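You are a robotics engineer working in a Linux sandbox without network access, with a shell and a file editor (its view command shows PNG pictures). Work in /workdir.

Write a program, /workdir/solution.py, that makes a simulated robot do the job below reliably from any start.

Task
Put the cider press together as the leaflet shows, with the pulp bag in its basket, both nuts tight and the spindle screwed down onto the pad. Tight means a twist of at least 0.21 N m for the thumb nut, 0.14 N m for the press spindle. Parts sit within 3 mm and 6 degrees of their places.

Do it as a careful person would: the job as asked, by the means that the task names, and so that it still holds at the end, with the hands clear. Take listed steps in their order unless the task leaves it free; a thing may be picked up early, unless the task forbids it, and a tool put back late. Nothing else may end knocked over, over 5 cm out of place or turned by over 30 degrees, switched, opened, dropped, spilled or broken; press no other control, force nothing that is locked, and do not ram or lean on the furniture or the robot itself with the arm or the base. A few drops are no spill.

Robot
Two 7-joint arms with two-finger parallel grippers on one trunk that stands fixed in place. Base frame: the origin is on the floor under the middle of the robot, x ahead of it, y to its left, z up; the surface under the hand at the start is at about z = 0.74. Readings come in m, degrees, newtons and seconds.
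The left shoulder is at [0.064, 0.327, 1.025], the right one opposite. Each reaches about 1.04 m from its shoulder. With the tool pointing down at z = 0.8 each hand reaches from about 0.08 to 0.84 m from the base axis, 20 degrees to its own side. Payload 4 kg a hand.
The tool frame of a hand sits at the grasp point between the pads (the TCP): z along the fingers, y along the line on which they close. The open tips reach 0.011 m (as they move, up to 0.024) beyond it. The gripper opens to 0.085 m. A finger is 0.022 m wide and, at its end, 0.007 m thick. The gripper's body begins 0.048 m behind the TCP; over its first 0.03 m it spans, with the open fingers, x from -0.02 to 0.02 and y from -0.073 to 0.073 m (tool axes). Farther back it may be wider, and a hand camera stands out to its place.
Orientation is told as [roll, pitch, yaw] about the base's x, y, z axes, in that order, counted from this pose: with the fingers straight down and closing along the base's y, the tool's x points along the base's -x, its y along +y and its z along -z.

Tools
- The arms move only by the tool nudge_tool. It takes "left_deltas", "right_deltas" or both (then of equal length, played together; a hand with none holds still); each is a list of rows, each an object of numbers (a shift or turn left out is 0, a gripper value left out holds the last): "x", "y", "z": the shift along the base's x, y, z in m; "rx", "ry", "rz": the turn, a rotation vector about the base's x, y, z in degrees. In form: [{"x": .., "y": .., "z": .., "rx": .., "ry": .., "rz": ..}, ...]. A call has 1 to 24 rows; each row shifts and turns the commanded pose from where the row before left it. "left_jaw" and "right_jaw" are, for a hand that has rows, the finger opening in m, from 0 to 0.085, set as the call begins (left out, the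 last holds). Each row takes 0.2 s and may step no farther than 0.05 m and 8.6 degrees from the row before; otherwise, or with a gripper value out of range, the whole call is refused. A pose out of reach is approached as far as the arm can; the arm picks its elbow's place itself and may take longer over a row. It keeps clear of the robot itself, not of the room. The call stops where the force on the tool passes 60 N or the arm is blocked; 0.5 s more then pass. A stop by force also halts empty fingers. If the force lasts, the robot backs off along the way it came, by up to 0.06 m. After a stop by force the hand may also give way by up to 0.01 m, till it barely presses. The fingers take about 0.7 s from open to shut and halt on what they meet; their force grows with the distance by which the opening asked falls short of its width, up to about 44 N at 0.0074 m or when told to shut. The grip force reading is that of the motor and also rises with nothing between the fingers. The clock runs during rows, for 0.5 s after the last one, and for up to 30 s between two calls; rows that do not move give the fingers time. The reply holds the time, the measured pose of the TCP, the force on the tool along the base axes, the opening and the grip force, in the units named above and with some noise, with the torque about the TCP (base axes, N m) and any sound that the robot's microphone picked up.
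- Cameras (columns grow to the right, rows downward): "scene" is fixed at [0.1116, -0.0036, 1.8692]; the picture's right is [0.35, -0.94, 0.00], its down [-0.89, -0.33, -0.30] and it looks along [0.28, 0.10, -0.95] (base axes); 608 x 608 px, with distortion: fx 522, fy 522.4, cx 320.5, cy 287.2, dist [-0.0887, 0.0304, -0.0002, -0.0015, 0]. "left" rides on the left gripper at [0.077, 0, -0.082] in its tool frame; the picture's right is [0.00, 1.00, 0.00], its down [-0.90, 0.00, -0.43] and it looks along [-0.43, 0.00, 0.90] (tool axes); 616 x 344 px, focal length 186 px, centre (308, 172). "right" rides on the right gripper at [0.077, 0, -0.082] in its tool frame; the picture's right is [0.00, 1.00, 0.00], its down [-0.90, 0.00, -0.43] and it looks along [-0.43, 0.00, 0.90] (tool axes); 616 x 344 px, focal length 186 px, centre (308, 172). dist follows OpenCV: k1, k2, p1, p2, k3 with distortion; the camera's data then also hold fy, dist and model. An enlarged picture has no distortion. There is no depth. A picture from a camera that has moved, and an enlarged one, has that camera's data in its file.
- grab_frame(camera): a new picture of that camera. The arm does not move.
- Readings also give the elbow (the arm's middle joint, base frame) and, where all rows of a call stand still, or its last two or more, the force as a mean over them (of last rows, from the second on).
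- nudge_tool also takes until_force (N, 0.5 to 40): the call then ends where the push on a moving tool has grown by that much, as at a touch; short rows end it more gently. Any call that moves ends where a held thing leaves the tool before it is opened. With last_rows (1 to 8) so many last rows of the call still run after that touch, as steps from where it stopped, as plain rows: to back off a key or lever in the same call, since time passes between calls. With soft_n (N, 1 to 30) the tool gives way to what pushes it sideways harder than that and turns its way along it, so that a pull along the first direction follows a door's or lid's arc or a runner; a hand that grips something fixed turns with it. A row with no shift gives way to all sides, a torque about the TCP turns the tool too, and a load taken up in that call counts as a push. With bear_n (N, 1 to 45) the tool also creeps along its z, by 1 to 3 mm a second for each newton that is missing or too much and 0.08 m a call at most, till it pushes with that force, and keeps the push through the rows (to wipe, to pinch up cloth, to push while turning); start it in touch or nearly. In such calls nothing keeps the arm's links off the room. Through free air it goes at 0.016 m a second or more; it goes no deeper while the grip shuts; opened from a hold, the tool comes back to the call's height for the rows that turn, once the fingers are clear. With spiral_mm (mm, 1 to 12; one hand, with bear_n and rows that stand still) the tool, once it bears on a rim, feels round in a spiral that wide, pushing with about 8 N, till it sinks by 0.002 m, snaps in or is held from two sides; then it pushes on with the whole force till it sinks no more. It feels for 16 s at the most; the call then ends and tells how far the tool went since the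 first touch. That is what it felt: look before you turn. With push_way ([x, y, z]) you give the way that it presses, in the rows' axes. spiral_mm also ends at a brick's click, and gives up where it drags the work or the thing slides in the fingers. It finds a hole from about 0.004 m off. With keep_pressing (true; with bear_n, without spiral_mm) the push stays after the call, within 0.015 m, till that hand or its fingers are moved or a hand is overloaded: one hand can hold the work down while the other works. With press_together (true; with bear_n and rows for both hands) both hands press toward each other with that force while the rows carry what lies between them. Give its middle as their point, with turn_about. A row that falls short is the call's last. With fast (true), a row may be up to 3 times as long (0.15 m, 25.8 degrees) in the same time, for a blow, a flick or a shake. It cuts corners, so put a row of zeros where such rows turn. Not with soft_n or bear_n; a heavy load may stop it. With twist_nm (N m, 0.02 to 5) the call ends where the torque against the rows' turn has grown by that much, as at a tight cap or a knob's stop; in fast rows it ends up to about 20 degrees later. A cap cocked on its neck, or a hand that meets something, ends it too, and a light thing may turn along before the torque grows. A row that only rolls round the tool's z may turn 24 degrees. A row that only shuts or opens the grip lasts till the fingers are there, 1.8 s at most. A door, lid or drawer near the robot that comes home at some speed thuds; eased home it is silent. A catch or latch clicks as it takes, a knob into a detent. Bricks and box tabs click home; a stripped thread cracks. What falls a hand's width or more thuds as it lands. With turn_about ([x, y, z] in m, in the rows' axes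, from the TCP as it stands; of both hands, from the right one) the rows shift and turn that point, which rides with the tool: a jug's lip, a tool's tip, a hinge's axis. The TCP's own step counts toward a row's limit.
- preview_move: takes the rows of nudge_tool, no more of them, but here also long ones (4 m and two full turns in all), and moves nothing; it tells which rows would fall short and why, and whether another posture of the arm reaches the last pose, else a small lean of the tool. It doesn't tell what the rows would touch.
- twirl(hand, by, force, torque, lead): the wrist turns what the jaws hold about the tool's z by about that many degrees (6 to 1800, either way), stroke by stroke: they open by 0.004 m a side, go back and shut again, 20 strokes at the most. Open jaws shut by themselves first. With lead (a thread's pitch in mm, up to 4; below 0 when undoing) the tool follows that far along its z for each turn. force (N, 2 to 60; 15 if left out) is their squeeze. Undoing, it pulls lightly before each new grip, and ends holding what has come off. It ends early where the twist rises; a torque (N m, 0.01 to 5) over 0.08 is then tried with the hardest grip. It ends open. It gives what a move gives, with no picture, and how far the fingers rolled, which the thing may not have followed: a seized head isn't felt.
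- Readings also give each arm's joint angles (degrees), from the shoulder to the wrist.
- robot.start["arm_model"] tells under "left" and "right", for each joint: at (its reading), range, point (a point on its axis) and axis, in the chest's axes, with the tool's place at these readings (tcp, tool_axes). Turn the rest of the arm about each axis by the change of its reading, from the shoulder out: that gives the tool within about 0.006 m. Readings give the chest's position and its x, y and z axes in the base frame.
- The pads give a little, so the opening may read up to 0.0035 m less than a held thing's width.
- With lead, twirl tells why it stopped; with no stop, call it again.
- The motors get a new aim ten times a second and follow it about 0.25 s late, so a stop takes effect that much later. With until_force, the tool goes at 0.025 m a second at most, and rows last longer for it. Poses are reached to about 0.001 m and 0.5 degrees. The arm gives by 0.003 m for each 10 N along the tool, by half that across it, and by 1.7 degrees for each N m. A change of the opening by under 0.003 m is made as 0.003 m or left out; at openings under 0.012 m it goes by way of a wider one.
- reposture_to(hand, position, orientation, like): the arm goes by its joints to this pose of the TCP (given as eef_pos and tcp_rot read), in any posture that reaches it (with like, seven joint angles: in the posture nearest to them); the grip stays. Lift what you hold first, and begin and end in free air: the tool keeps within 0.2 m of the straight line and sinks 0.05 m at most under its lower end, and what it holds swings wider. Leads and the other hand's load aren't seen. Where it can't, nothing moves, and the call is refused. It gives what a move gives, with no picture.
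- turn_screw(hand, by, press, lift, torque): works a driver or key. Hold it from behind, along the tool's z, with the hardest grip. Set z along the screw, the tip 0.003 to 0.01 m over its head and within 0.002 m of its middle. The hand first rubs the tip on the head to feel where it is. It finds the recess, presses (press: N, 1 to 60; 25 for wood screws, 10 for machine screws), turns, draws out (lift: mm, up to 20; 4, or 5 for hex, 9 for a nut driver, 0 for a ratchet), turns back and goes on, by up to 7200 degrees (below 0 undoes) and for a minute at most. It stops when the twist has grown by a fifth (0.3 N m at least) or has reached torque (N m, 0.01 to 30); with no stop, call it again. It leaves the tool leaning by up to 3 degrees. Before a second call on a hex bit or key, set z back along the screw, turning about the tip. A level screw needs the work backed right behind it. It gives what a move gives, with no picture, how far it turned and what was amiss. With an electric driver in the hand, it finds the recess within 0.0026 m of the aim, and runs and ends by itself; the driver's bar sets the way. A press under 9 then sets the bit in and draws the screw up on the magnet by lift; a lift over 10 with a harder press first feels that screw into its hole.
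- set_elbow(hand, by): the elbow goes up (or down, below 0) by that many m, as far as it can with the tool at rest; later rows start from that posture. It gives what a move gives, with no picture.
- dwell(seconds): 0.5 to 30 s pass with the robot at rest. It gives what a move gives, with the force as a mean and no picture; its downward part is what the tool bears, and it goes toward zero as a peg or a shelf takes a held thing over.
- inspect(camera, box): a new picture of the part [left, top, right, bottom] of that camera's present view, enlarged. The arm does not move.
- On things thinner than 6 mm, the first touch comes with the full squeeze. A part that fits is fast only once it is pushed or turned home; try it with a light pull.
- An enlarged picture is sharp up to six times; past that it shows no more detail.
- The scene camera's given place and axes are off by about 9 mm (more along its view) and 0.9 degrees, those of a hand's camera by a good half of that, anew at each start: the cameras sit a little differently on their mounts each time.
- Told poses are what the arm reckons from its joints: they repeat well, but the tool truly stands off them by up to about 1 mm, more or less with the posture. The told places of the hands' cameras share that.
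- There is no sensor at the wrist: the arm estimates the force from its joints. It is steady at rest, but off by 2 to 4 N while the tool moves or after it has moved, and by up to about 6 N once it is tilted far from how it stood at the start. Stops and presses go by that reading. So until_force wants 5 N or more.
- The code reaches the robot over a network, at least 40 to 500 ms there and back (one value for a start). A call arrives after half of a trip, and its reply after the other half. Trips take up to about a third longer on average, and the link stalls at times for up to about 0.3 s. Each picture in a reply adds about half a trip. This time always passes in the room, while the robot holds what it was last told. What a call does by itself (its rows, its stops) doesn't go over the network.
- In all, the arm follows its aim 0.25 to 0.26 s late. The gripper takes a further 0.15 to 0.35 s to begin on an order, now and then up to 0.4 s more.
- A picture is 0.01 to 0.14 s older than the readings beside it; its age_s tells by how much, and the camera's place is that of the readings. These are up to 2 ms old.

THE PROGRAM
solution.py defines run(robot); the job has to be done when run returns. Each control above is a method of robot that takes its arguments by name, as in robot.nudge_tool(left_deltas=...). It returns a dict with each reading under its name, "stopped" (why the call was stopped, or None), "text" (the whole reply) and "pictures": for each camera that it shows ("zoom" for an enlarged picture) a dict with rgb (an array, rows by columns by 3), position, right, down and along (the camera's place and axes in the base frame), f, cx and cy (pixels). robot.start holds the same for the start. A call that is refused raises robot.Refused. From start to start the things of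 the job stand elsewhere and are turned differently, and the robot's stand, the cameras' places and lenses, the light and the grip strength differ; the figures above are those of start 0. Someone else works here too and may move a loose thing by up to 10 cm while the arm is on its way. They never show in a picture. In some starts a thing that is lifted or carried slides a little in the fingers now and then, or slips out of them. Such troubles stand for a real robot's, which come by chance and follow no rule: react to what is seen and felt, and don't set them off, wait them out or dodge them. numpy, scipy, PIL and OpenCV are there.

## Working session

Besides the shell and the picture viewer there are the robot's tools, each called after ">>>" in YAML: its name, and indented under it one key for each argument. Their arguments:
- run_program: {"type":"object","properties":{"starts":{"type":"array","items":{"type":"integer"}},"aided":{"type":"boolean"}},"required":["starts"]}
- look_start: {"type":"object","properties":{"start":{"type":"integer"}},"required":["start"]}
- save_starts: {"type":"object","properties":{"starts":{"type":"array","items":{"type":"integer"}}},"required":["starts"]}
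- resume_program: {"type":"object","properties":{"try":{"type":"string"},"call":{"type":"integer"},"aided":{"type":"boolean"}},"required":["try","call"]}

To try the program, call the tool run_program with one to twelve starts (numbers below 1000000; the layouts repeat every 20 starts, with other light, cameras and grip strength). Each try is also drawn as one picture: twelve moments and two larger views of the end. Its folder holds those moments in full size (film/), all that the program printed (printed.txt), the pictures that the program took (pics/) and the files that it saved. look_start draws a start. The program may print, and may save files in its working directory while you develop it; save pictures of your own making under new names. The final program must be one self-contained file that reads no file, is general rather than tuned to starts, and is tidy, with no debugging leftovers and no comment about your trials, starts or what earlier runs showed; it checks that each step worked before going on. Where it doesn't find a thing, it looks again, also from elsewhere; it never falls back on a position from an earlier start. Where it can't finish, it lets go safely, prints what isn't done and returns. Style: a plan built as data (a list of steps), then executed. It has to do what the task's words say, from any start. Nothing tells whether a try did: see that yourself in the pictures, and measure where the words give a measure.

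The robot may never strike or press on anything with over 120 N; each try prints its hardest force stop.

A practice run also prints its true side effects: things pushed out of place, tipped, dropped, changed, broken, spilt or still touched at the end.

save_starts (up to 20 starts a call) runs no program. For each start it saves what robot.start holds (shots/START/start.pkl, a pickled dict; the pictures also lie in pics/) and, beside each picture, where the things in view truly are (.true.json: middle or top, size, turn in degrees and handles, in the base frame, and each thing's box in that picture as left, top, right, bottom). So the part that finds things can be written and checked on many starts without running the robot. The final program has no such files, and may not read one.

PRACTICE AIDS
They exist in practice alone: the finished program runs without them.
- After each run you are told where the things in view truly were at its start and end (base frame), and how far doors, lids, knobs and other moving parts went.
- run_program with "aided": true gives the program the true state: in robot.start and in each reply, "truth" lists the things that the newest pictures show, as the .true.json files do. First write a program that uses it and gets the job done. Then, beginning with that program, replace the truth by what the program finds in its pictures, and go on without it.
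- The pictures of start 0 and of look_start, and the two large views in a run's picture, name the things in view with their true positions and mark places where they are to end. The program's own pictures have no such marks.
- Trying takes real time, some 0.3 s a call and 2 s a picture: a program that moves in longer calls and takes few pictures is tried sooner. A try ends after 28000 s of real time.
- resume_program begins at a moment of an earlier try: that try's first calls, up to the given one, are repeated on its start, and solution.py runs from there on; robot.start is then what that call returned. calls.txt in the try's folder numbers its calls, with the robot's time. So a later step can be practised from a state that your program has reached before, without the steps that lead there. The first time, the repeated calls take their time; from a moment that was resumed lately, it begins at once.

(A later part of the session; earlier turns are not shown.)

>>> run_program:
  starts: [14,13,11,12,15,16,17,19]
  aided: true

```text
start 14: the program ran to its end; ended at 503 s after 327 calls; force stops 0; side effects: none; picture: runs/025_start14/film.png
truly, at the start (base frame, m): press base middle [0.409, -0.054, 0.831], turned -91.0 degrees; pocket ring middle [0.302, 0.235, 0.752], turned -84.0 degrees; stave middle [0.473, 0.376, 0.792], turned -88.0 degrees; stave middle [0.476, 0.31, 0.792], turned -88.0 degrees; stave middle [0.478, 0.244, 0.792], turned -88.0 degrees; stave middle [0.481, 0.178, 0.792], turned -88.0 degrees; stave middle [0.518, 0.378, 0.792], turned -88.0 degrees; stave middle [0.521, 0.312, 0.792], turned -88.0 degrees; stave middle [0.523, 0.246, 0.792], turned -88.0 degrees; stave middle [0.526, 0.18, 0.792], turned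 -88.0 degrees; top hoop middle [0.265, -0.285, 0.75], turned 6.0 degrees; pulp bag middle [0.274, 0.402, 0.784], turned 30.0 degrees; pressing plate middle [0.369, -0.462, 0.755], turned -68.0 degrees; pressure pad middle [0.414, -0.273, 0.748], turned 16.0 degrees; cross beam middle [0.557, -0.342, 0.748], turned -84.0 degrees; thumb nut middle [0.263, -0.119, 0.747], turned 78.0 degrees
truly, at the end (base frame, m): press base middle [0.409, -0.054, 0.831], turned -91.0 degrees; pocket ring middle [0.421, -0.055, 0.788], turned -136.0 degrees; stave middle [0.471, -0.077, 0.826], turned -113.0 degrees; stave middle [0.472, -0.035, 0.826], turned -68.0 degrees; stave middle [0.443, -0.006, 0.826], turned -23.0 degrees; stave middle [0.401, -0.005, 0.826], turned -158.0 degrees; stave middle [0.371, -0.034, 0.826], turned -113.0 degrees; stave middle [0.371, -0.076, 0.826], turned -69.0 degrees; stave middle [0.401, -0.105, 0.826], turned -23.0 degrees; stave middle [0.524, 0.181, 0.792], turned -87.0 degrees; top hoop middle [0.265, -0.285, 0.75], turned 6.0 degrees; pulp bag middle [0.274, 0.402, 0.784], turned 30.0 degrees; pressing plate middle [0.369, -0.462, 0.755], turned -68.0 degrees; pressure pad middle [0.414, -0.273, 0.748], turned 16.0 degrees; cross beam middle [0.557, -0.342, 0.748], turned -84.0 degrees; thumb nut middle [0.472, -0.449, 0.747], turned -165.0 degrees
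stand stave 8 in its pocket: the stave slipped out of the fingers
stand stave 8 in its pocket: the stave is not where it should be
stand stave 8 in its pocket: the fingers missed the stave
stand stave 8 in its pocket: there is no way to take the stave
stand stave 8 in its pocket: there is no way to take the stave
stand stave 8 in its pocket: there is no way to take the stave
Stopped: there is no way to take the stave. Not done: stand stave 8 in its pocket; set the top hoop on the staves; put the pulp bag in the basket; lay the pressing plate on the bag; set the pressure pad on the plate; lay the cross beam over the studs; start the first thumb nut on its thread; tighten the first thumb nut; start the second thumb nut on its thread; tighten the second thumb nut; start the spindle on its thread; tighten the spindle; take the hands away

start 13: the program ran to its end; ended at 1362 s after 654 calls; force stops 0; side effects: none; picture: runs/025_start13/film.png
truly, at the start (base frame, m): press base middle [0.393, 0.101, 0.831], turned 10.0 degrees; pocket ring middle [0.33, 0.395, 0.752], turned 168.0 degrees; stave middle [0.473, 0.54, 0.792], turned -87.0 degrees; stave middle [0.476, 0.474, 0.792], turned -87.0 degrees; stave middle [0.48, 0.408, 0.792], turned -87.0 degrees; stave middle [0.484, 0.343, 0.792], turned -87.0 degrees; stave middle [0.518, 0.543, 0.792], turned -87.0 degrees; stave middle [0.521, 0.477, 0.792], turned -87.0 degrees; stave middle [0.525, 0.411, 0.792], turned -87.0 degrees; stave middle [0.529, 0.345, 0.792], turned -87.0 degrees; top hoop middle [0.38, -0.137, 0.75], turned 108.0 degrees; pulp bag middle [0.276, 0.551, 0.784], turned -160.0 degrees; pressing plate middle [0.331, -0.38, 0.755], turned 45.0 degrees; pressure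 pad middle [0.619, 0.013, 0.748], turned 26.0 degrees; cross beam middle [0.553, -0.19, 0.748], turned -95.0 degrees; thumb nut middle [0.623, -0.155, 0.747], turned 37.0 degrees
truly, at the end (base frame, m): press base middle [0.393, 0.101, 0.831], turned 10.0 degrees; pocket ring middle [0.391, 0.112, 0.788], turned 100.0 degrees; stave middle [0.444, 0.101, 0.826], turned -102.0 degrees; stave middle [0.436, 0.141, 0.826], turned -57.0 degrees; stave middle [0.403, 0.165, 0.826], turned -12.0 degrees; stave middle [0.363, 0.157, 0.826], turned 33.0 degrees; stave middle [0.339, 0.124, 0.826], turned -102.0 degrees; stave middle [0.346, 0.083, 0.826], turned -57.0 degrees; stave middle [0.38, 0.059, 0.826], turned -12.0 degrees; stave middle [0.421, 0.067, 0.826], turned -147.0 degrees; top hoop middle [0.391, 0.112, 0.864], turned 145.0 degrees; pulp bag middle [0.391, 0.113, 0.826], turned 120.0 degrees; pressing plate middle [0.391, 0.113, 0.863], turned 98.0 degrees; pressure pad middle [0.391, 0.113, 0.88], turned 21.0 degrees; cross beam middle [0.391, 0.112, 0.904], turned -169.0 degrees; thumb nut middle [0.275, 0.091, 0.919], turned 172.0 degrees
The press is put together.

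start 11: the program ran to its end; ended at 1436 s after 664 calls; force stops 0; side effects: none; picture: runs/025_start11/film.png
truly, at the start (base frame, m): press base middle [0.432, -0.05, 0.831], turned 174.0 degrees; pocket ring middle [0.287, 0.214, 0.752], turned 9.0 degrees; stave middle [0.423, 0.391, 0.792], turned -76.0 degrees; stave middle [0.44, 0.327, 0.792], turned -76.0 degrees; stave middle [0.456, 0.264, 0.792], turned -76.0 degrees; stave middle [0.473, 0.2, 0.792], turned -76.0 degrees; stave middle [0.467, 0.403, 0.792], turned -76.0 degrees; stave middle [0.483, 0.339, 0.792], turned -76.0 degrees; stave middle [0.5, 0.275, 0.792], turned -76.0 degrees; stave middle [0.516, 0.211, 0.792], turned -76.0 degrees; top hoop middle [0.309, -0.341, 0.75], turned -15.0 degrees; pulp bag middle [0.311, 0.383, 0.784], turned 19.0 degrees; pressing plate middle [0.32, -0.546, 0.755], turned 52.0 degrees; pressure pad middle [0.364, -0.205, 0.748], turned -180.0 degrees; cross beam middle [0.503, -0.379, 0.748], turned -90.0 degrees; thumb nut middle [0.442, -0.44, 0.747], turned -3.0 degrees
truly, at the end (base frame, m): press base middle [0.432, -0.05, 0.831], turned 174.0 degrees; pocket ring middle [0.43, -0.061, 0.788], turned -5.0 degrees; stave middle [0.481, -0.046, 0.826], turned -72.0 degrees; stave middle [0.455, -0.014, 0.826], turned -28.0 degrees; stave middle [0.414, -0.01, 0.826], turned 17.0 degrees; stave middle [0.382, -0.036, 0.826], turned -117.0 degrees; stave middle [0.378, -0.077, 0.826], turned -73.0 degrees; stave middle [0.405, -0.109, 0.826], turned -28.0 degrees; stave middle [0.445, -0.113, 0.826], turned -163.0 degrees; stave middle [0.477, -0.086, 0.826], turned -118.0 degrees; top hoop middle [0.429, -0.062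, 0.864], turned 40.0 degrees; pulp bag middle [0.431, -0.061, 0.826], turned -46.0 degrees; pressing plate middle [0.431, -0.061, 0.863], turned 127.0 degrees; pressure pad middle [0.431, -0.062, 0.88], turned -137.0 degrees; cross beam middle [0.43, -0.061, 0.904], turned 174.0 degrees; thumb nut middle [0.548, -0.073, 0.919], turned 132.0 degrees
put the pulp bag in the basket: the fingers missed the pulp bag
lay the pressing plate on the bag: the pressing plate slipped out of the fingers
The press is put together.

start 12: the program ran to its end; ended at 1610 s after 682 calls; force stops 0; side effects: none; picture: runs/025_start12/film.png
truly, at the start (base frame, m): press base middle [0.495, 0.001, 0.831], turned -94.0 degrees; pocket ring middle [0.397, 0.248, 0.752], turned -94.0 degrees; stave middle [0.555, 0.413, 0.792], turned -95.0 degrees; stave middle [0.549, 0.348, 0.792], turned -95.0 degrees; stave middle [0.543, 0.282, 0.792], turned -95.0 degrees; stave middle [0.537, 0.216, 0.792], turned -95.0 degrees; stave middle [0.6, 0.409, 0.792], turned -95.0 degrees; stave middle [0.594, 0.344, 0.792], turned -95.0 degrees; stave middle [0.588, 0.278, 0.792], turned -95.0 degrees; stave middle [0.582, 0.212, 0.792], turned -95.0 degrees; top hoop middle [0.406, -0.246, 0.75], turned -107.0 degrees; pulp bag middle [0.42, 0.45, 0.784], turned -149.0 degrees; pressing plate middle [0.41, -0.429, 0.755], turned 42.0 degrees; pressure pad middle [0.58, -0.225, 0.748], turned 142.0 degrees; cross beam middle [0.658, -0.308, 0.748], turned -85.0 degrees; thumb nut middle [0.336, -0.069, 0.747], turned 90.0 degrees
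truly, at the end (base frame, m): press base middle [0.495, 0.001, 0.831], turned -94.0 degrees; pocket ring middle [0.506, -0.001, 0.788], turned -139.0 degrees; stave middle [0.554, -0.025, 0.826], turned -117.0 degrees; stave middle [0.557, 0.016, 0.826], turned -72.0 degrees; stave middle [0.53, 0.047, 0.826], turned -27.0 degrees; stave middle [0.49, 0.05, 0.826], turned -161.0 degrees; stave middle [0.458, 0.023, 0.826], turned -117.0 degrees; stave middle [0.455, -0.018, 0.826], turned -72.0 degrees; stave middle [0.482, -0.049, 0.826], turned -26.0 degrees; stave middle [0.523, -0.052, 0.826], turned 19.0 degrees; top hoop middle [0.506, -0.001, 0.864], turned -94.0 degrees; pulp bag middle [0.505, 0.0, 0.826], turned 147.0 degrees; pressing plate middle [0.505, 0.0, 0.863], turned 80.0 degrees; pressure pad middle [0.504, -0.001, 0.88], turned 168.0 degrees; cross beam middle [0.506, 0.0, 0.904], turned -94.0 degrees; thumb nut middle [0.514, 0.118, 0.919], turned 176.0 degrees
The press is put together.

start 15: the program ran to its end; ended at 1523 s after 706 calls; force stops 0; side effects: none; picture: runs/025_start15/film.png
truly, at the start (base frame, m): press base middle [0.445, 0.099, 0.831], turned -90.0 degrees; pocket ring middle [0.304, 0.34, 0.752], turned -90.0 degrees; stave middle [0.455, 0.547, 0.792], turned -92.0 degrees; stave middle [0.453, 0.481, 0.792], turned -92.0 degrees; stave middle [0.451, 0.415, 0.792], turned -92.0 degrees; stave middle [0.449, 0.349, 0.792], turned -92.0 degrees; stave middle [0.5, 0.546, 0.792], turned -92.0 degrees; stave middle [0.498, 0.48, 0.792], turned -92.0 degrees; stave middle [0.496, 0.414, 0.792], turned -92.0 degrees; stave middle [0.494, 0.348, 0.792], turned -92.0 degrees; top hoop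 middle [0.293, -0.151, 0.75], turned -92.0 degrees; pulp bag middle [0.343, 0.565, 0.784], turned -148.0 degrees; pressure pad middle [0.438, -0.152, 0.748], turned 77.0 degrees; cross beam middle [0.53, -0.239, 0.748], turned -97.0 degrees; thumb nut middle [0.459, -0.344, 0.747], turned 80.0 degrees; thumb nut middle [0.463, -0.22, 0.747], turned -153.0 degrees
truly, at the end (base frame, m): press base middle [0.445, 0.099, 0.831], turned -90.0 degrees; pocket ring middle [0.457, 0.098, 0.788], turned -135.0 degrees; stave middle [0.506, 0.078, 0.826], turned 68.0 degrees; stave middle [0.507, 0.119, 0.826], turned -67.0 degrees; stave middle [0.477, 0.148, 0.826], turned -22.0 degrees; stave middle [0.436, 0.149, 0.826], turned 23.0 degrees; stave middle [0.406, 0.119, 0.826], turned 67.0 degrees; stave middle [0.407, 0.077, 0.826], turned -67.0 degrees; stave middle [0.436, 0.048, 0.826], turned -23.0 degrees; stave middle [0.477, 0.049, 0.826], turned 22.0 degrees; top hoop middle [0.457, 0.099, 0.864], turned -90.0 degrees; pulp bag middle [0.455, 0.1, 0.826], turned 137.0 degrees; pressing plate middle [0.456, 0.1, 0.863], turned -165.0 degrees; pressure pad middle [0.456, 0.1, 0.88], turned 107.0 degrees; cross beam middle [0.457, 0.1, 0.904], turned -90.0 degrees; thumb nut middle [0.456, 0.217, 0.919], turned -58.0 degrees
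stand stave 6 in its pocket: the stave does not go into its place
The press is put together.

start 16: the program ran to its end; ended at 1380 s after 663 calls; force stops 0; side effects: none; picture: runs/025_start16/film.png
truly, at the start (base frame, m): press base middle [0.43, -0.002, 0.831], turned -92.0 degrees; pocket ring middle [0.308, 0.221, 0.752], turned -90.0 degrees; stave middle [0.463, 0.429, 0.792], turned -100.0 degrees; stave middle [0.452, 0.364, 0.792], turned -100.0 degrees; stave middle [0.44, 0.299, 0.792], turned -100.0 degrees; stave middle [0.428, 0.234, 0.792], turned -100.0 degrees; stave middle [0.507, 0.422, 0.792], turned -100.0 degrees; stave middle [0.496, 0.357, 0.792], turned -100.0 degrees; stave middle [0.484, 0.292, 0.792], turned -100.0 degrees; stave middle [0.473, 0.227, 0.792], turned -100.0 degrees; top hoop middle [0.282, -0.24, 0.75], turned -99.0 degrees; pulp bag middle [0.305, 0.417, 0.784], turned 88.0 degrees; pressing plate middle [0.337, -0.489, 0.755], turned -95.0 degrees; pressure pad middle [0.266, 0.072, 0.748], turned 165.0 degrees; cross beam middle [0.454, -0.356, 0.748], turned -85.0 degrees; thumb nut middle [0.278, -0.39, 0.747], turned -146.0 degrees
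truly, at the end (base frame, m): press base middle [0.43, -0.001, 0.831], turned -92.0 degrees; pocket ring middle [0.441, -0.002, 0.788], turned 179.0 degrees; stave middle [0.461, -0.053, 0.826], turned 21.0 degrees; stave middle [0.491, -0.024, 0.826], turned -114.0 degrees; stave middle [0.492, 0.018, 0.826], turned -69.0 degrees; stave middle [0.463, 0.047, 0.826], turned -23.0 degrees; stave middle [0.421, 0.048, 0.826], turned 22.0 degrees; stave middle [0.392, 0.019, 0.826], turned -114.0 degrees; stave middle [0.391, -0.022, 0.826], turned -69.0 degrees; stave middle [0.419, -0.051, 0.826], turned 157.0 degrees; top hoop middle [0.441, -0.002, 0.864], turned -91.0 degrees; pulp bag middle [0.441, -0.003, 0.826], turned 26.0 degrees; pressing plate middle [0.441, -0.001, 0.863], turned -37.0 degrees; pressure pad middle [0.442, -0.002, 0.88], turned 179.0 degrees; cross beam middle [0.441, -0.001, 0.904], turned -92.0 degrees; thumb nut middle [0.445, 0.116, 0.919], turned 17.0 degrees
The press is put together.

start 17: the program ran to its end; ended at 1577 s after 664 calls; force stops 0; side effects: none; picture: runs/025_start17/film.png
truly, at the start (base frame, m): press base middle [0.552, -0.007, 0.831], turned -96.0 degrees; pocket ring middle [0.415, 0.287, 0.752], turned -71.0 degrees; stave middle [0.547, 0.404, 0.792], turned -88.0 degrees; stave middle [0.55, 0.338, 0.792], turned -88.0 degrees; stave middle [0.552, 0.272, 0.792], turned -88.0 degrees; stave middle [0.554, 0.206, 0.792], turned -88.0 degrees; stave middle [0.592, 0.406, 0.792], turned -88.0 degrees; stave middle [0.595, 0.34, 0.792], turned -88.0 degrees; stave middle [0.597, 0.274, 0.792], turned -88.0 degrees; stave middle [0.599, 0.208, 0.792], turned -88.0 degrees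; top hoop middle [0.413, -0.253, 0.75], turned -1.0 degrees; pulp bag middle [0.355, 0.447, 0.784], turned 102.0 degrees; pressing plate middle [0.387, -0.421, 0.755], turned 146.0 degrees; pressure pad middle [0.54, -0.488, 0.748], turned -5.0 degrees; cross beam middle [0.619, -0.322, 0.748], turned -88.0 degrees; thumb nut middle [0.764, -0.34, 0.747], turned -152.0 degrees
truly, at the end (base frame, m): press base middle [0.553, -0.007, 0.831], turned -96.0 degrees; pocket ring middle [0.564, -0.009, 0.788], turned -51.0 degrees; stave middle [0.589, 0.038, 0.826], turned -28.0 degrees; stave middle [0.548, 0.042, 0.826], turned 17.0 degrees; stave middle [0.517, 0.016, 0.826], turned -118.0 degrees; stave middle [0.513, -0.025, 0.826], turned 107.0 degrees; stave middle [0.538, -0.057, 0.826], turned -28.0 degrees; stave middle [0.58, -0.061, 0.826], turned 17.0 degrees; stave middle [0.612, -0.035, 0.826], turned -118.0 degrees; stave middle [0.616, 0.006, 0.826], turned 106.0 degrees; top hoop middle [0.565, -0.009, 0.864], turned 39.0 degrees; pulp bag middle [0.564, -0.009, 0.826], turned 36.0 degrees; pressing plate middle [0.565, -0.009, 0.863], turned -174.0 degrees; pressure pad middle [0.565, -0.009, 0.88], turned 49.0 degrees; cross beam middle [0.565, -0.008, 0.904], turned -96.0 degrees; thumb nut middle [0.552, -0.126, 0.919], turned -102.0 degrees
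The press is put together.

start 19: the program ran to its end; ended at 1363 s after 614 calls; force stops 0; side effects: none; picture: runs/025_start19/film.png
truly, at the start (base frame, m): press base middle [0.41, -0.034, 0.831], turned -7.0 degrees; pocket ring middle [0.349, 0.279, 0.752], turned -87.0 degrees; stave middle [0.475, 0.441, 0.792], turned -88.0 degrees; stave middle [0.476, 0.375, 0.792], turned -88.0 degrees; stave middle [0.478, 0.309, 0.792], turned -88.0 degrees; stave middle [0.48, 0.243, 0.792], turned -88.0 degrees; stave middle [0.52, 0.442, 0.792], turned -88.0 degrees; stave middle [0.521, 0.376, 0.792], turned -88.0 degrees; stave middle [0.523, 0.31, 0.792], turned -88.0 degrees; stave middle [0.525, 0.244, 0.792], turned -88.0 degrees; top hoop middle [0.327, -0.317, 0.75], turned 73.0 degrees; pulp bag middle [0.335, 0.433, 0.784], turned -126.0 degrees; pressing plate middle [0.39, -0.528, 0.755], turned -152.0 degrees; pressure pad middle [0.463, -0.268, 0.748], turned -114.0 degrees; cross beam middle [0.613, -0.214, 0.748], turned -94.0 degrees; thumb nut middle [0.581, 0.129, 0.747], turned 174.0 degrees
truly, at the end (base frame, m): press base middle [0.409, -0.034, 0.831], turned -7.0 degrees; pocket ring middle [0.411, -0.023, 0.788], turned -141.0 degrees; stave middle [0.459, -0.048, 0.826], turned -118.0 degrees; stave middle [0.462, -0.007, 0.826], turned -74.0 degrees; stave middle [0.437, 0.025, 0.826], turned -28.0 degrees; stave middle [0.396, 0.029, 0.826], turned 17.0 degrees; stave middle [0.364, 0.002, 0.826], turned -118.0 degrees; stave middle [0.359, -0.039, 0.826], turned -73.0 degrees; stave middle [0.386, -0.071, 0.826], turned -28.0 degrees; stave middle [0.427, -0.074, 0.826], turned 17.0 degrees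; top hoop middle [0.41, -0.023, 0.864], turned 130.0 degrees; pulp bag middle [0.411, -0.023, 0.826], turned -164.0 degrees; pressing plate middle [0.41, -0.024, 0.863], turned -84.0 degrees; pressure pad middle [0.41, -0.024, 0.88], turned -76.0 degrees; cross beam middle [0.412, -0.023, 0.904], turned 173.0 degrees; thumb nut middle [0.528, -0.036, 0.919], turned -63.0 degrees
put the pulp bag in the basket: the fingers missed the pulp bag
tighten the second thumb nut: the right arm was held up
The press is put together.
```

```bash
cd /workdir && ./S 025_start14 9 200 | grep -v -E '^ *(File|~|return|raise|try|arm =|grasp =|\^)' | head -50; for s in 11 19; do awk '/^STEP/{on=($2==11)} on' runs/025_start$s/log.txt | grep -E 'jaw=0.0 |LOCATE|CHOOSE|PRINT' | cut -c1-170; done; grep -h -A0 'jaw=0.0 ' <(for d in runs/02[345]_*; do awk '/^STEP/{on=($2==11)} on' $d/log.txt; done) | grep -o 'w=[0-9.]*' | tr '\n' ' '
```

```text
STEP 9 stand stave 8 in its pocket after call 257 cpu 31
CHOOSE stave left (0, 0, 92) yaw 92 lean 0 final 0.0s
 refine stave [-1.9 -0.2 -0. 0. 0. 0.8] 0.82
LOCATE stave [-2.5 -0.3 -0. 0. 0. 0.5] true-est [ 0.3 -2.4 0. ] yaw -0.7 tilt 0 c [0.525, 0.18, 0.792] 0.6s
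#266 l 3r[0,0,32.9,0,0,0] p=[525. 182.4 867.6] e=[-0.3 0.1 0.1][0.1 0.1 -0.3] F=[1 0 0] Tz=-0.07 w=0 q7=47 STOP=the held thing left the tool
PRINT stand stave 8 in its pocket: the stave slipped out of the fingers
 refine stave [1.2 1.6 0. 0. 0. 9.3] 0.34
 refine stave [ 6. -0.1 0. 0. 0. 0.7] 0.28
 refine stave [-0.5 -7.3 -0. 0. 0. 3.7] 0.36
 refine stave [-0.9 -1.6 0. 0. 0. -8. ] 0.18
 refine stave [ 5.6 -5.5 0. 0. 0. 0.6] 0.38
PRINT stand stave 8 in its pocket: the stave is not where it should be
 refine stave [-4.5 1.7 0. 0. 0. 4.9] 0.36
 refine stave [-5.5 -0.4 0. 0. 0. -4. ] 0.34
#294 repost l p=[419.9 450. 1080.4] e=[-0.1 -0. 0.4][0.1 0.3 0.2] F=[-1 -1 -2] Tz=-0.06 w=84.8 q7=103
 refine stave [-1.5 8.5 0. 0. 0. 7.9] 0.44
 refine stave [ 3.5 -2.9 0. 0. 0. 4.5] 0.29
 refine stave [ 2.7 -6. 0. 0. 0. -4.4] 0.36
SEEK stave [ 0.83 -0.427 0.74 ] 8 0 true-est [-358.5 350.5 40. ] yaw 59.1 tilt 0 c [0.471, -0.077, 0.826]
CHOOSE stave right (0, 0, 92) yaw -172 lean 16 final 0.1s
 refine stave [-0.2 -8.6 0. 0. 0. 4.1] 0.42
 refine stave [-7.2 -2.6 0. 0. 0. -1. ] 0.36
 refine stave [-8.6 -1.3 0. 0. 0. -4.6] 0.44
 refine stave [ 5.1 1.1 0. 0. 0. -9.2] 0.35
 refine stave [-1.8 0. -0.6 0. 0.4 0. ] 0.35
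 refine stave [-1. 0. 6. 0. -0.3 -0. ] 0.3
LOCATE stave [-0.2 -8.6 0. 0. 0. 4.1] true-est [-359.5 359. 40. ] yaw 55.0 tilt 0 c [0.471, -0.077, 0.826] 0.3s
PRINT stand stave 8 in its pocket: the fingers missed the stave
CHOOSE stave right (0, 0, 92) yaw -168 lean 16 final 0.1s
 refine stave [11.6 7.5 -0. 0. 0. -0.5] 0.23
 refine stave [-6.6 0.3 0. 0. 0. 0.4] 0.31
 refine stave [ 0.9 3.2 0. 0. 0. -4.2] 0.44
 refine stave [ 1.5 -9.1 0. 0. 0. 3.9] 0.47
 refine stave [ 2.8 0. 9. 0. -6.3 -0. ] 0.36
LOCATE stave [-21.9 6.9 0. 0. 0. 135.9] true-est [-336.7 356.8 40. ] yaw -80.9 tilt 0 c [0.471, -0.077, 0.826] 0.2s
PRINT stand stave 8 in its pocket: there is no way to take the stave
PRINT stand stave 8 in its pocket: there is no way to take the stave
PRINT stand stave 8 in its pocket: there is no way to take the stave
Traceback (most recent call last):
<run_path>.Setback: there is no way to take the stave

PRINT Stopped: there is no way to take the stave. Not done: stand stave 8 in its pocket; set the top hoop on the staves; put the pulp bag in the basket; lay the pressing plate on the bag; set the pres
CHOOSE pulp bag left (0, 0, 88) yaw 165 lean 0 final 0.1s
LOCATE pulp bag [0.4 0.6 0.  0.  0.  0. ] true-est [ 0.6 -0.5  0. ] yaw 0.0 tilt 0 c [0.311, 0.383, 0.784] 0.1s
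#301 nudge_ l deltas=1r[0.0,0.0,0.0,0.0,0.0,0.0] jaw=0.0 t=476.5 p=[310.8 383.3 831.9] e=[0.5 -0.3 0.4][-0.3 -0. -0.2] F=[-3 1 -1] Tz=0.07 w=0.0 q=[-26 18 -17 138 13 25 1
PRINT put the pulp bag in the basket: the fingers missed the pulp bag
CHOOSE pulp bag left (0, 0, 88) yaw -165 lean 0 final 0.0s
LOCATE pulp bag [ 7.8 60.4  0.   0.   0.   0. ] true-est [ 0.7 -0.9  0. ] yaw 0.0 tilt 0 c [0.319, 0.443, 0.784] 0.1s
CHOOSE pulp bag left (0, 0, 88) yaw 180 lean 0 final 0.1s
LOCATE pulp bag [-0.1 -0.4  0.   0.   0.   0. ] true-est [ 0.8 -0.5  0. ] yaw 0.0 tilt 0 c [0.319, 0.443, 0.784] 0.1s
#316 nudge_ l deltas=1r[0.0,0.0,0.0,0.0,0.0,0.0] jaw=0.0 t=495.0 p=[318.3 443.7 832.3] e=[0.4 0. -0.4][-0.1 0.1 0.1] F=[-1 0 -1] Tz=0.0 w=19.8 q=[-34 20 -13 133 10 28 13]
CHOOSE pulp bag left (0, 0, 88) yaw 180 lean 0 final 0.1s
LOCATE pulp bag [-0.2 -0.5  0.   0.   0.   0. ] true-est [ 0.8 -1.3  0. ] yaw 0.0 tilt 0 c [0.335, 0.433, 0.784] 0.1s
#303 nudge_ l deltas=1r[0.0,0.0,0.0,0.0,0.0,0.0] jaw=0.0 t=456.8 p=[334.5 434.5 831.9] e=[0.5 -0.1 0.2][-0. 0.2 -0.3] F=[0 2 -1] Tz=-0.03 w=0.0 q=[-27 21 -8 131 5 28 15]
PRINT put the pulp bag in the basket: the fingers missed the pulp bag
CHOOSE pulp bag left (0, 0, 88) yaw 150 lean 0 final 0.0s
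LOCATE pulp bag [-23.2 -98.4   0.    0.    0.    0. ] true-est [1.  0.1 0. ] yaw 0.0 tilt 0 c [0.312, 0.336, 0.784] 0.1s
CHOOSE pulp bag left (0, 0, 88) yaw 150 lean 0 final 0.1s
LOCATE pulp bag [0.4 0.8 0.  0.  0.  0. ] true-est [ 0.6 -0.7  0. ] yaw 0.0 tilt 0 c [0.312, 0.336, 0.784] 0.1s
#315 nudge_ l deltas=1r[0.0,0.0,0.0,0.0,0.0,0.0] jaw=0.0 t=471.9 p=[311.3 336.8 831.6] e=[-0.1 0.1 -0.5][0.1 -0.1 -0. ] F=[-2 0 0] Tz=0.17 w=20.4 q=[-15 18 -17 138 12 25 
w=0.0 w=19.8 w=0.0 w=20.1 w=0.0 w=20.4 w=0.0 w=20.1 w=0.0 w=20.0 w=0.0 w=20.4 w=0.0 w=20.0 w=0.0 w=20.0 w=0.0 w=20.0 w=0.0 w=20.5 w=0.0 w=20.5 w=0.0 w=20.5 w=0.0 w=20.4 w=0.0 w=0.0 w=0.0 w=19.8 w=0.0 w=20.5 w=0.0 w=20.4 w=0.0 w=20.0 w=0.0 w=20.4 w=0.0 w=20.0 w=0.0 w=0.0 w=0.0 w=20.4 
```

```bash
cd /workdir && for d in runs/025_start*; do echo -n "$d: "; awk '/^STEP/{s=$2; printf " |%s", s} /^LOWER/{printf " %s", ($2=="True"?"+":"x")} /^THREAD/{printf "%s", ($2=="True"?"T":"f")} /^TOUCH/{printf " %s", $2} /twist_nm/{printf " W%s", (index($0,"grew")?"!":"-")}' $d/log.txt | sed 's/|[0-9]* + |/|/g; s/|[0-9]* + |/|/g'; echo; done; for s in 13 15 17; do grep -h -B1 -A1 twist_nm runs/025_start$s/log.txt | sed 's/ p=\[[^]]*\]//; s/ q=\[[^]]*\]//; s/deltas=[^ ]* //; s/ t=[0-9.]*//' | awk '/twist_nm/{match($0,/Tz=[-0-9.]*/); a=substr($0,RSTART,RLENGTH); match($0,/row [0-9]*/); r=(RSTART?substr($0,RSTART,RLENGTH):"none"); printf "%s -> %s (%s) -> ", prev, a, r; nx=1; next} {match($0,/Tz=[-0-9.]*/); prev=substr($0,RSTART,RLENGTH); if(nx){print prev, $2; nx=0}}'; done; grep -h calfit runs/025*/log.txt | tr -d '\n'
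```

```text
runs/025_start11:  |0 |4 + |8 + |12 + |15 +T |16 6.2 4.1 1.5 W- -0.2 W! |17 +T |18 6.7 4.1 1.6 W! |19 + + +T |20 18.3 10.3 2.4 1.3 W! |21
runs/025_start12:  |0 |4 x x + |8 + |12 + |15 +T |16 6.9 4.5 2.1 0.3 W- 0.4 W! |17 +T |18 6.8 4.4 1.8 W- 0.1 W! |19 + + +T |20 18.1 10.4 2.3 1.1 W! |21
runs/025_start13:  |0 |4 + |8 + |12 + |15 +T |16 6.4 3.8 1.5 W- -0.2 W! |17 +T |18 6.5 4.0 1.3 W- -0.0 W- -0.0 W! |19 + + +T |20 18.4 10.4 2.5 1.2 W! |21
runs/025_start14:  |0 |3 x + |7 + |9
runs/025_start15:  |0 |4 + |7 x x x x x + + |11 + |15 + +T |16 7.1 4.7 2.0 W- 0.6 W! |17 +T |18 6.2 3.8 1.5 W- -0.3 W! |19 +T |20 19.3 11.2 3.2 2.1 2.0 W! |21
runs/025_start16:  |0 |4 + |8 x + |12 + |15 +T |16 6.3 3.7 1.2 W- -0.5 W! |17 +T |18 6.2 3.9 1.5 W- -0.4 W! |19 + + +T |20 17.7 9.5 1.8 W- 0.5 W! |21
runs/025_start17:  |0 |4 + |8 + |12 + |15 + +T |16 6.6 3.8 1.7 W- 0.0 W! |17 +T |18 6.6 4.2 1.9 W- 0.2 W! |19 + + +T |20 18.5 10.4 2.5 1.6 W! |21
runs/025_start19:  |0 |4 + |8 + |12 + |15 +T |16 6.2 3.8 1.2 W- -0.2 W! |17 +T |18 6.3 5.1 2.4 0.2 W- -0.4 W! |19 +T |20 18.3 10.5 2.2 1.1 W! |21
Tz=-0.08 -> Tz=0.09 (none) -> Tz=0.04 twirl
Tz=0.08 -> Tz=0.03 (row 2) -> Tz=0.02 nudge_
Tz=0.12 -> Tz=0.12 (none) -> Tz=0.01 twirl
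Tz=0.38 -> Tz=0.21 (none) -> Tz=0.03 twirl
Tz=-0.07 -> Tz=-0.16 (row 4) -> Tz=0.14 nudge_
Tz=0.01 -> Tz=-0.14 (row 2) -> Tz=0.09 nudge_
Tz=-0.01 -> Tz=-0.02 (none) -> Tz=-0.08 twirl
Tz=0.23 -> Tz=-0.3 (row 12) -> Tz=-0.06 nudge_
Tz=0.09 -> Tz=0.14 (none) -> Tz=0.01 twirl
Tz=0.08 -> Tz=-0.2 (row 8) -> Tz=0.03 nudge_
Tz=0.09 -> Tz=-0.1 (row 9) -> Tz=0.04 nudge_
Tz=0.01 -> Tz=-0.02 (none) -> Tz=-0.06 twirl
Tz=-0.04 -> Tz=0.06 (row 7) -> Tz=0.0 nudge_
Tz=-0.14 -> Tz=-0.07 (none) -> Tz=0.03 twirl
Tz=-0.07 -> Tz=-0.25 (row 9) -> Tz=-0.1 nudge_
Tz=-0.04 -> Tz=-0.17 (row 3) -> Tz=-0.03 nudge_
   calfit 0.73   calfit 0.78   calfit 0.68   calfit 0.73   calfit 0.75   calfit 0.77   calfit 0.7   calfit 0.74   calfit 0.71   calfit 0.76   calfit 0.7   calfit 0.74   calfit 0.75   calfit 0.75   calfit 0.76   calfit 0.73
```

```bash
cd /workdir && ./S 025_start11 18 260 | tail -6; for d in runs/025_start1[1235679]; do echo -n "$d "; grep -E 'twirl|twist_nm|^STEP (16|18|20)' $d/log.txt | awk '/^STEP/{printf "| "} /twirl/{match($0,/rolled: [0-9]*/); printf "%s%s ", substr($0,RSTART+8,RLENGTH-8), (index($0,"asked for")?"!":(index($0,"STOP= fing")?"":"?"))} /twist_nm/{match($0,/row [0-9]*/); printf "W%s ", (RSTART?substr($0,RSTART+4,RLENGTH-4):"-")}'; echo; done; ./S 025_start19 18 260 | grep -B4 -A3 'held up'; grep -h twirl runs/025*/log.txt | grep -o 'STOP=.*fingers' | sort | uniq -c
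```

```text
#531 r 13r[0,0,-24.0,0,0,0] uf=6 p=[312.5 -49.9 954.2] e=[0.2 0.2 12.1][0.1 0. -0.2] F=[1 1 0] Tz=0.01 w=0 q7=-7 STOP=felt
TOUCH 4.1
#536 twirl r by=720 force=15 torque=0.4 lead=1.25 p=[312.6 -49.4 941.7] e=[0.4 1. -2. ][-0.5 0.2 -0.2] F=[1 0 -1] Tz=-0.23 w=41.3 q7=-8 STOP= fingers rolled: 720 | strokes: 6
#539 r 13r[0,0,-24.0,0,0,0] uf=6 p=[312.1 -50.4 951.7] e=[-0.2 -0.3 11.1][-0.1 -0. 0.1] F=[2 0 1] Tz=-0.13 w=0 q7=-7 STOP=felt
TOUCH 1.6
#544 r 24r[0,0,0,0,0,-48.0] twist_nm=0.4 p=[312.6 -49.9 940.6] e=[0.3 0.2 -0.2][0.1 -0.2 26. ] F=[1 1 -2] Tz=0.11 w=26.9 q7=-28 STOP=the torque grew by the amount asked
runs/025_start11 | 720 720 W- 399! W7 | 720 720 W13 | 720 720 73! W3 
runs/025_start12 | 720 720 480! W- 244! W16 | 720 720 W- 418! W5 | 720 720 95! W3 
runs/025_start13 | 720 720 W- 430! W2 | 720 720 W- 410! W- 1! W4 | 720 720 70! W2 
runs/025_start15 | 720 720 W- 428! W12 | 720 720 W- 418! W8 | 720 720 97! 1! W9 
runs/025_start16 | 720 720 W- 414! W8 | 720 720 W- 429! W17 | 720 720 W- 31! W3 
runs/025_start17 | 720 720 W- 423! W7 | 720 720 W- 409! W9 | 720 720 91! W3 
runs/025_start19 | 720 720 W- 439! W4 | 370? 720? 720? W- 55! W7 | 720? 720? 70! W3 
#500 r 13r[0,0,-24.0,0,0,0] uf=6 p=[293.9 -9. 956.4] e=[0.3 -0.3 12.4][-0.1 -0.1 -0.4] F=[0 -1 1] Tz=-0.05 w=0 q7=-7 STOP=felt
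TOUCH 6.3
#506 twirl r by=720 force=15 torque=0.4 lead=1.25 p=[292.8 -9.2 945. ] e=[-1.3 -0.4 -0.8][0.1 -1.3 143.3] F=[0 -3 -1] Tz=0 w=28.8 q7=-174 STOP=the arm was blocked (forearm on the robot's body) hardest press of base, trunk or arm so far: 39 N | stops so far: 1 
#507 r 2r[0,0,22.5,0,0,0] p=[292.4 -9.7 967.8] e=[-0.4 -0.5 0.3][0.1 -0.1 0. ] F=[1 -1 -1] Tz=-0.13 w=0 q7=-176 STOP=the held thing left the tool hardest press of base, trunk or arm so far: 39 N | stops so far: 1
PRINT tighten the second thumb nut: the right arm was held up
#508 l 1r[0,0,0,0,0,0] p=[419.7 450.2 1080. ] e=[0. -0.2 0.1][0. 0. 0.] F=[0 -1 -1] Tz=-0.1 w=44.0 q7=104 STOP= hardest press of base, trunk or arm so far: 39 N | stops so far: 1
#509 r 1r[0,0,0.4,0,0,0] p=[292.4 -9.7 967.8] e=[0. 0. -0.4][-0.1 -0. -0. ] F=[0 -2 -1] Tz=-0.15 w=0 q7=-176 STOP= hardest press of base, trunk or arm so far: 39 N | stops so far: 1
#510 r 24r[1.1,0.8,-0.2,-0.2,-0.5,186.3] jaw=0 p=[292.2 -9.8 968.4] e=[-1.3 -0.9 0.4][0.1 0.1 0.2] F=[1 -1 1] Tz=-0.13 w=0 q7=-18 STOP= hardest press of base, trunk or arm so far: 39 N | stops so far: 1
     38 STOP= fingers
      4 STOP= hardest press of base, trunk or arm so far: 39 N | stops so far: 1 | fingers
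      1 STOP=the arm was blocked (forearm on the robot's body) hardest press of base, trunk or arm so far: 39 N | stops so far: 1 | stopped: the arm was blocked (forearm on the robot's body); the commanded pose is now the measured one | fingers
     21 STOP=the twist at the wrist rose to the torque asked for fingers
      2 STOP=the twist at the wrist rose to the torque asked for hardest press of base, trunk or arm so far: 39 N | stops so far: 1 | fingers
```

```bash
cd /workdir && awk '/^STEP/{on=($2==17||$2==18)} on' runs/025_start19/log.txt | grep '^#' | grep -v inspec | sed 's/ e=.*w=/ w=/; s/ t=[0-9.]*//; s/STOP.*//; s/nudge_ //; s/deltas=//' | cut -c1-170 | sed -n '8,34p'; grep -h twirl runs/025_start1[1357]/log.txt | grep -o ' p=\[[^]]*\]\| q=\[[^]]*\]\|rolled.*strokes: [0-9]*' | paste - - - | awk 'NR%3==1'
```

```text
#476 r 1r[0.0,0.0,0.0,0.0,0.0,0.0] jaw=0.0 p=[551.4 -353.5 765.5] w=28.0 q=[-5 45 -4 97 5 38 13]
#477 r 3r[0.0,0.0,30.0,0.0,0.0,0.0] p=[551.4 -354.1 796.4] w=28.0 q=[-6 42 -5 96 5 42 13]
#478 r 22r[-238.3,361.9,166.6,-0.0,0.1,172.7] p=[314.1 6.8 962.2] w=28.0 q=[15 32 -58 97 29 68 107]
#483 r 1r[-3.9,-16.6,-0.0,-0.0,-0.0,-0.0] p=[309.8 -9.9 962.1] w=28.0 q=[12 30 -60 100 28 67 108]
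#488 r 1r[-15.8,0.0,0.0,0.0,-0.0,-0.2] p=[294.2 -9.8 962.3] w=28.0 q=[13 29 -60 101 27 66 106]
#489 r 3r[0.0,0.0,-10.4,0.0,-0.0,-0.0] until_force=8 p=[294.7 -9.3 951.5] w=28.0 q=[13 30 -59 102 28 64 106]
#490 r 1r[-1.0,0.4,0.9,0.1,0.2,-0.2] p=[293.4 -9.1 952.8] w=28.0 q=[13 29 -59 102 28 65 106]
#491 r 6r[0.0,0.0,-14.0,0.0,0.0,0.0] until_force=10 p=[293.6 -8.8 944.1] w=26.8 q=[14 30 -59 103 29 63 105] 
#492 r 12r[0.1,0.2,0.0,0.0,-0.0,-90.0] bear_n=5 p=[293.6 -8.8 943.8] w=26.8 q=[28 22 -35 104 15 59 28]
#493 r 12r[0.2,-0.1,0.0,-0.0,0.0,-90.0] bear_n=5 p=[293.7 -8.7 943.3] w=26.8 q=[43 19 -14 104 5 57 -52]
#494 r 12r[-0.1,-0.2,0.0,0.0,0.0,-90.0] bear_n=5 p=[293.7 -8.6 943. ] w=26.8 q=[58 19 5 104 -2 57 -134]
#495 r 1r[0.0,0.0,2.0,0.0,0.0,0.0] p=[293.7 -8.6 943. ] w=26.8 q=[58 19 5 104 -2 57 -134]
#496 r 10r[0.0,0.0,9.0,0.0,0.0,0.0] until_force=7 p=[293.7 -8.6 943. ] w=26.8 q=[58 18 5 104 -2 57 -134] 
#497 r 1r[0.0,0.0,0.0,0.0,0.0,0.0] jaw=0.044 p=[293.8 -8.5 943.1] w=43.6 q=[58 18 5 104 -2 57 -134]
#498 r 4r[0.0,0.0,47.0,0.0,0.0,0.0] p=[293.4 -9.2 990.8] w=43.6 q=[58 15 5 99 -2 65 -135]
#499 r 18r[-0.1,-0.1,-22.0,0.0,0.0,137.0] jaw=0.0 p=[294. -9.3 968.3] w=0.0 q=[38 18 -20 101 7 62 -7]
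#500 r 13r[0.0,0.0,-24.0,0.0,0.0,0.0] until_force=6 p=[293.9 -9. 956.4] w=0.0 q=[39 19 -20 102 7 60 -7] 
#501 r 1r[0.0,0.0,8.0,0.0,0.0,0.0] p=[293.9 -9.3 964.7] w=0.0 q=[39 18 -20 102 7 61 -7]
#502 r 1r[0.0,0.0,0.0,0.0,0.0,0.0] jaw=0.044 p=[293.8 -9.3 964.4] w=44.4 q=[38 18 -20 102 7 61 -7]
#503 r 5r[-0.3,0.3,-18.9,0.1,0.1,-0.0] until_force=8 p=[293.2 -9.2 945. ] w=44.4 q=[39 20 -20 104 8 58 -7]
#504 r 1r[0.4,0.4,0.4,0.0,0.1,-0.4] p=[293.5 -8.1 945.6] w=44.4 q=[39 20 -20 104 8 58 -8]
#505 r 1r[0.1,-0.5,-0.1,0.0,0.1,0.1] p=[293.6 -8.2 945.5] w=44.4 q=[39 20 -20 104 8 58 -8]
#506 twirl r by=720 force=15 torque=0.4 lead=1.25 p=[292.8 -9.2 945. ] w=28.8 q=[106 37 82 107 -40 72 -174] 
#507 r 2r[0.0,0.0,22.5,0.0,0.0,0.0] p=[292.4 -9.7 967.8] w=0.0 q=[107 36 84 105 -38 74 -176] 
#508 l 1r[0.0,0.0,0.0,0.0,0.0,0.0] p=[419.7 450.2 1080. ] w=44.0 q=[-38 11 -24 89 4 81 104] 
#509 r 1r[0.0,0.0,0.4,0.0,0.0,0.0] p=[292.4 -9.7 967.8] w=0.0 q=[107 36 84 104 -38 74 -176] 
#510 r 24r[1.1,0.8,-0.2,-0.2,-0.5,186.3] jaw=0.0 p=[292.2 -9.8 968.4] w=0.0 q=[81 18 35 103 -12 63 -18] 
 p=[547.9 -72.7 943.2]	 q=[47 40 36 74 -23 73 -163]	rolled: 720.0 | strokes: 5
 p=[312.2 -50.1 943.2]	 q=[33 17 -20 108 8 56 -8]	rolled: 720.0 | strokes: 6
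 p=[429.6 -60.3 993.3]	 q=[22 43 -52 69 33 83 158]	rolled: 720.0 | strokes: 5
 p=[506.9 133.2 939.1]	 q=[44 52 -8 44 7 84 -4]	rolled: 720.0 | strokes: 6
 p=[274.8 90.2 940.9]	 q=[78 28 24 92 -13 63 -168]	rolled: 720.0 | strokes: 5
 p=[390.5 112.6 1001.4]	 q=[-12 30 -70 96 30 75 150]	rolled: 720.0 | strokes: 5
 p=[456.9 216.9 942.3]	 q=[-25 35 -63 100 33 66 149]	rolled: 720.0 | strokes: 5
 p=[455.5 -18.7 943.8]	 q=[60 34 37 85 -21 68 -162]	rolled: 720.0 | strokes: 5
 p=[457.6 99.3 1001.5]	 q=[-5 34 -60 85 30 78 154]	rolled: 720.0 | strokes: 5
 p=[457.9 99.5 993.8]	 q=[18 24 -18 87 8 70 8]	rolled: 1.0 | strokes: 2
 p=[575.7 108.7 940.7]	 q=[15 40 -17 69 12 73 47]	rolled: 423.0 | strokes: 6
 p=[552.9 -125.8 940.2]	 q=[28 35 10 78 -6 67 -57]	rolled: 409.0 | strokes: 5
 p=[564.7 -8.6 992.5]	 q=[28 45 -15 50 11 86 49]	rolled: 91.0 | strokes: 3
```

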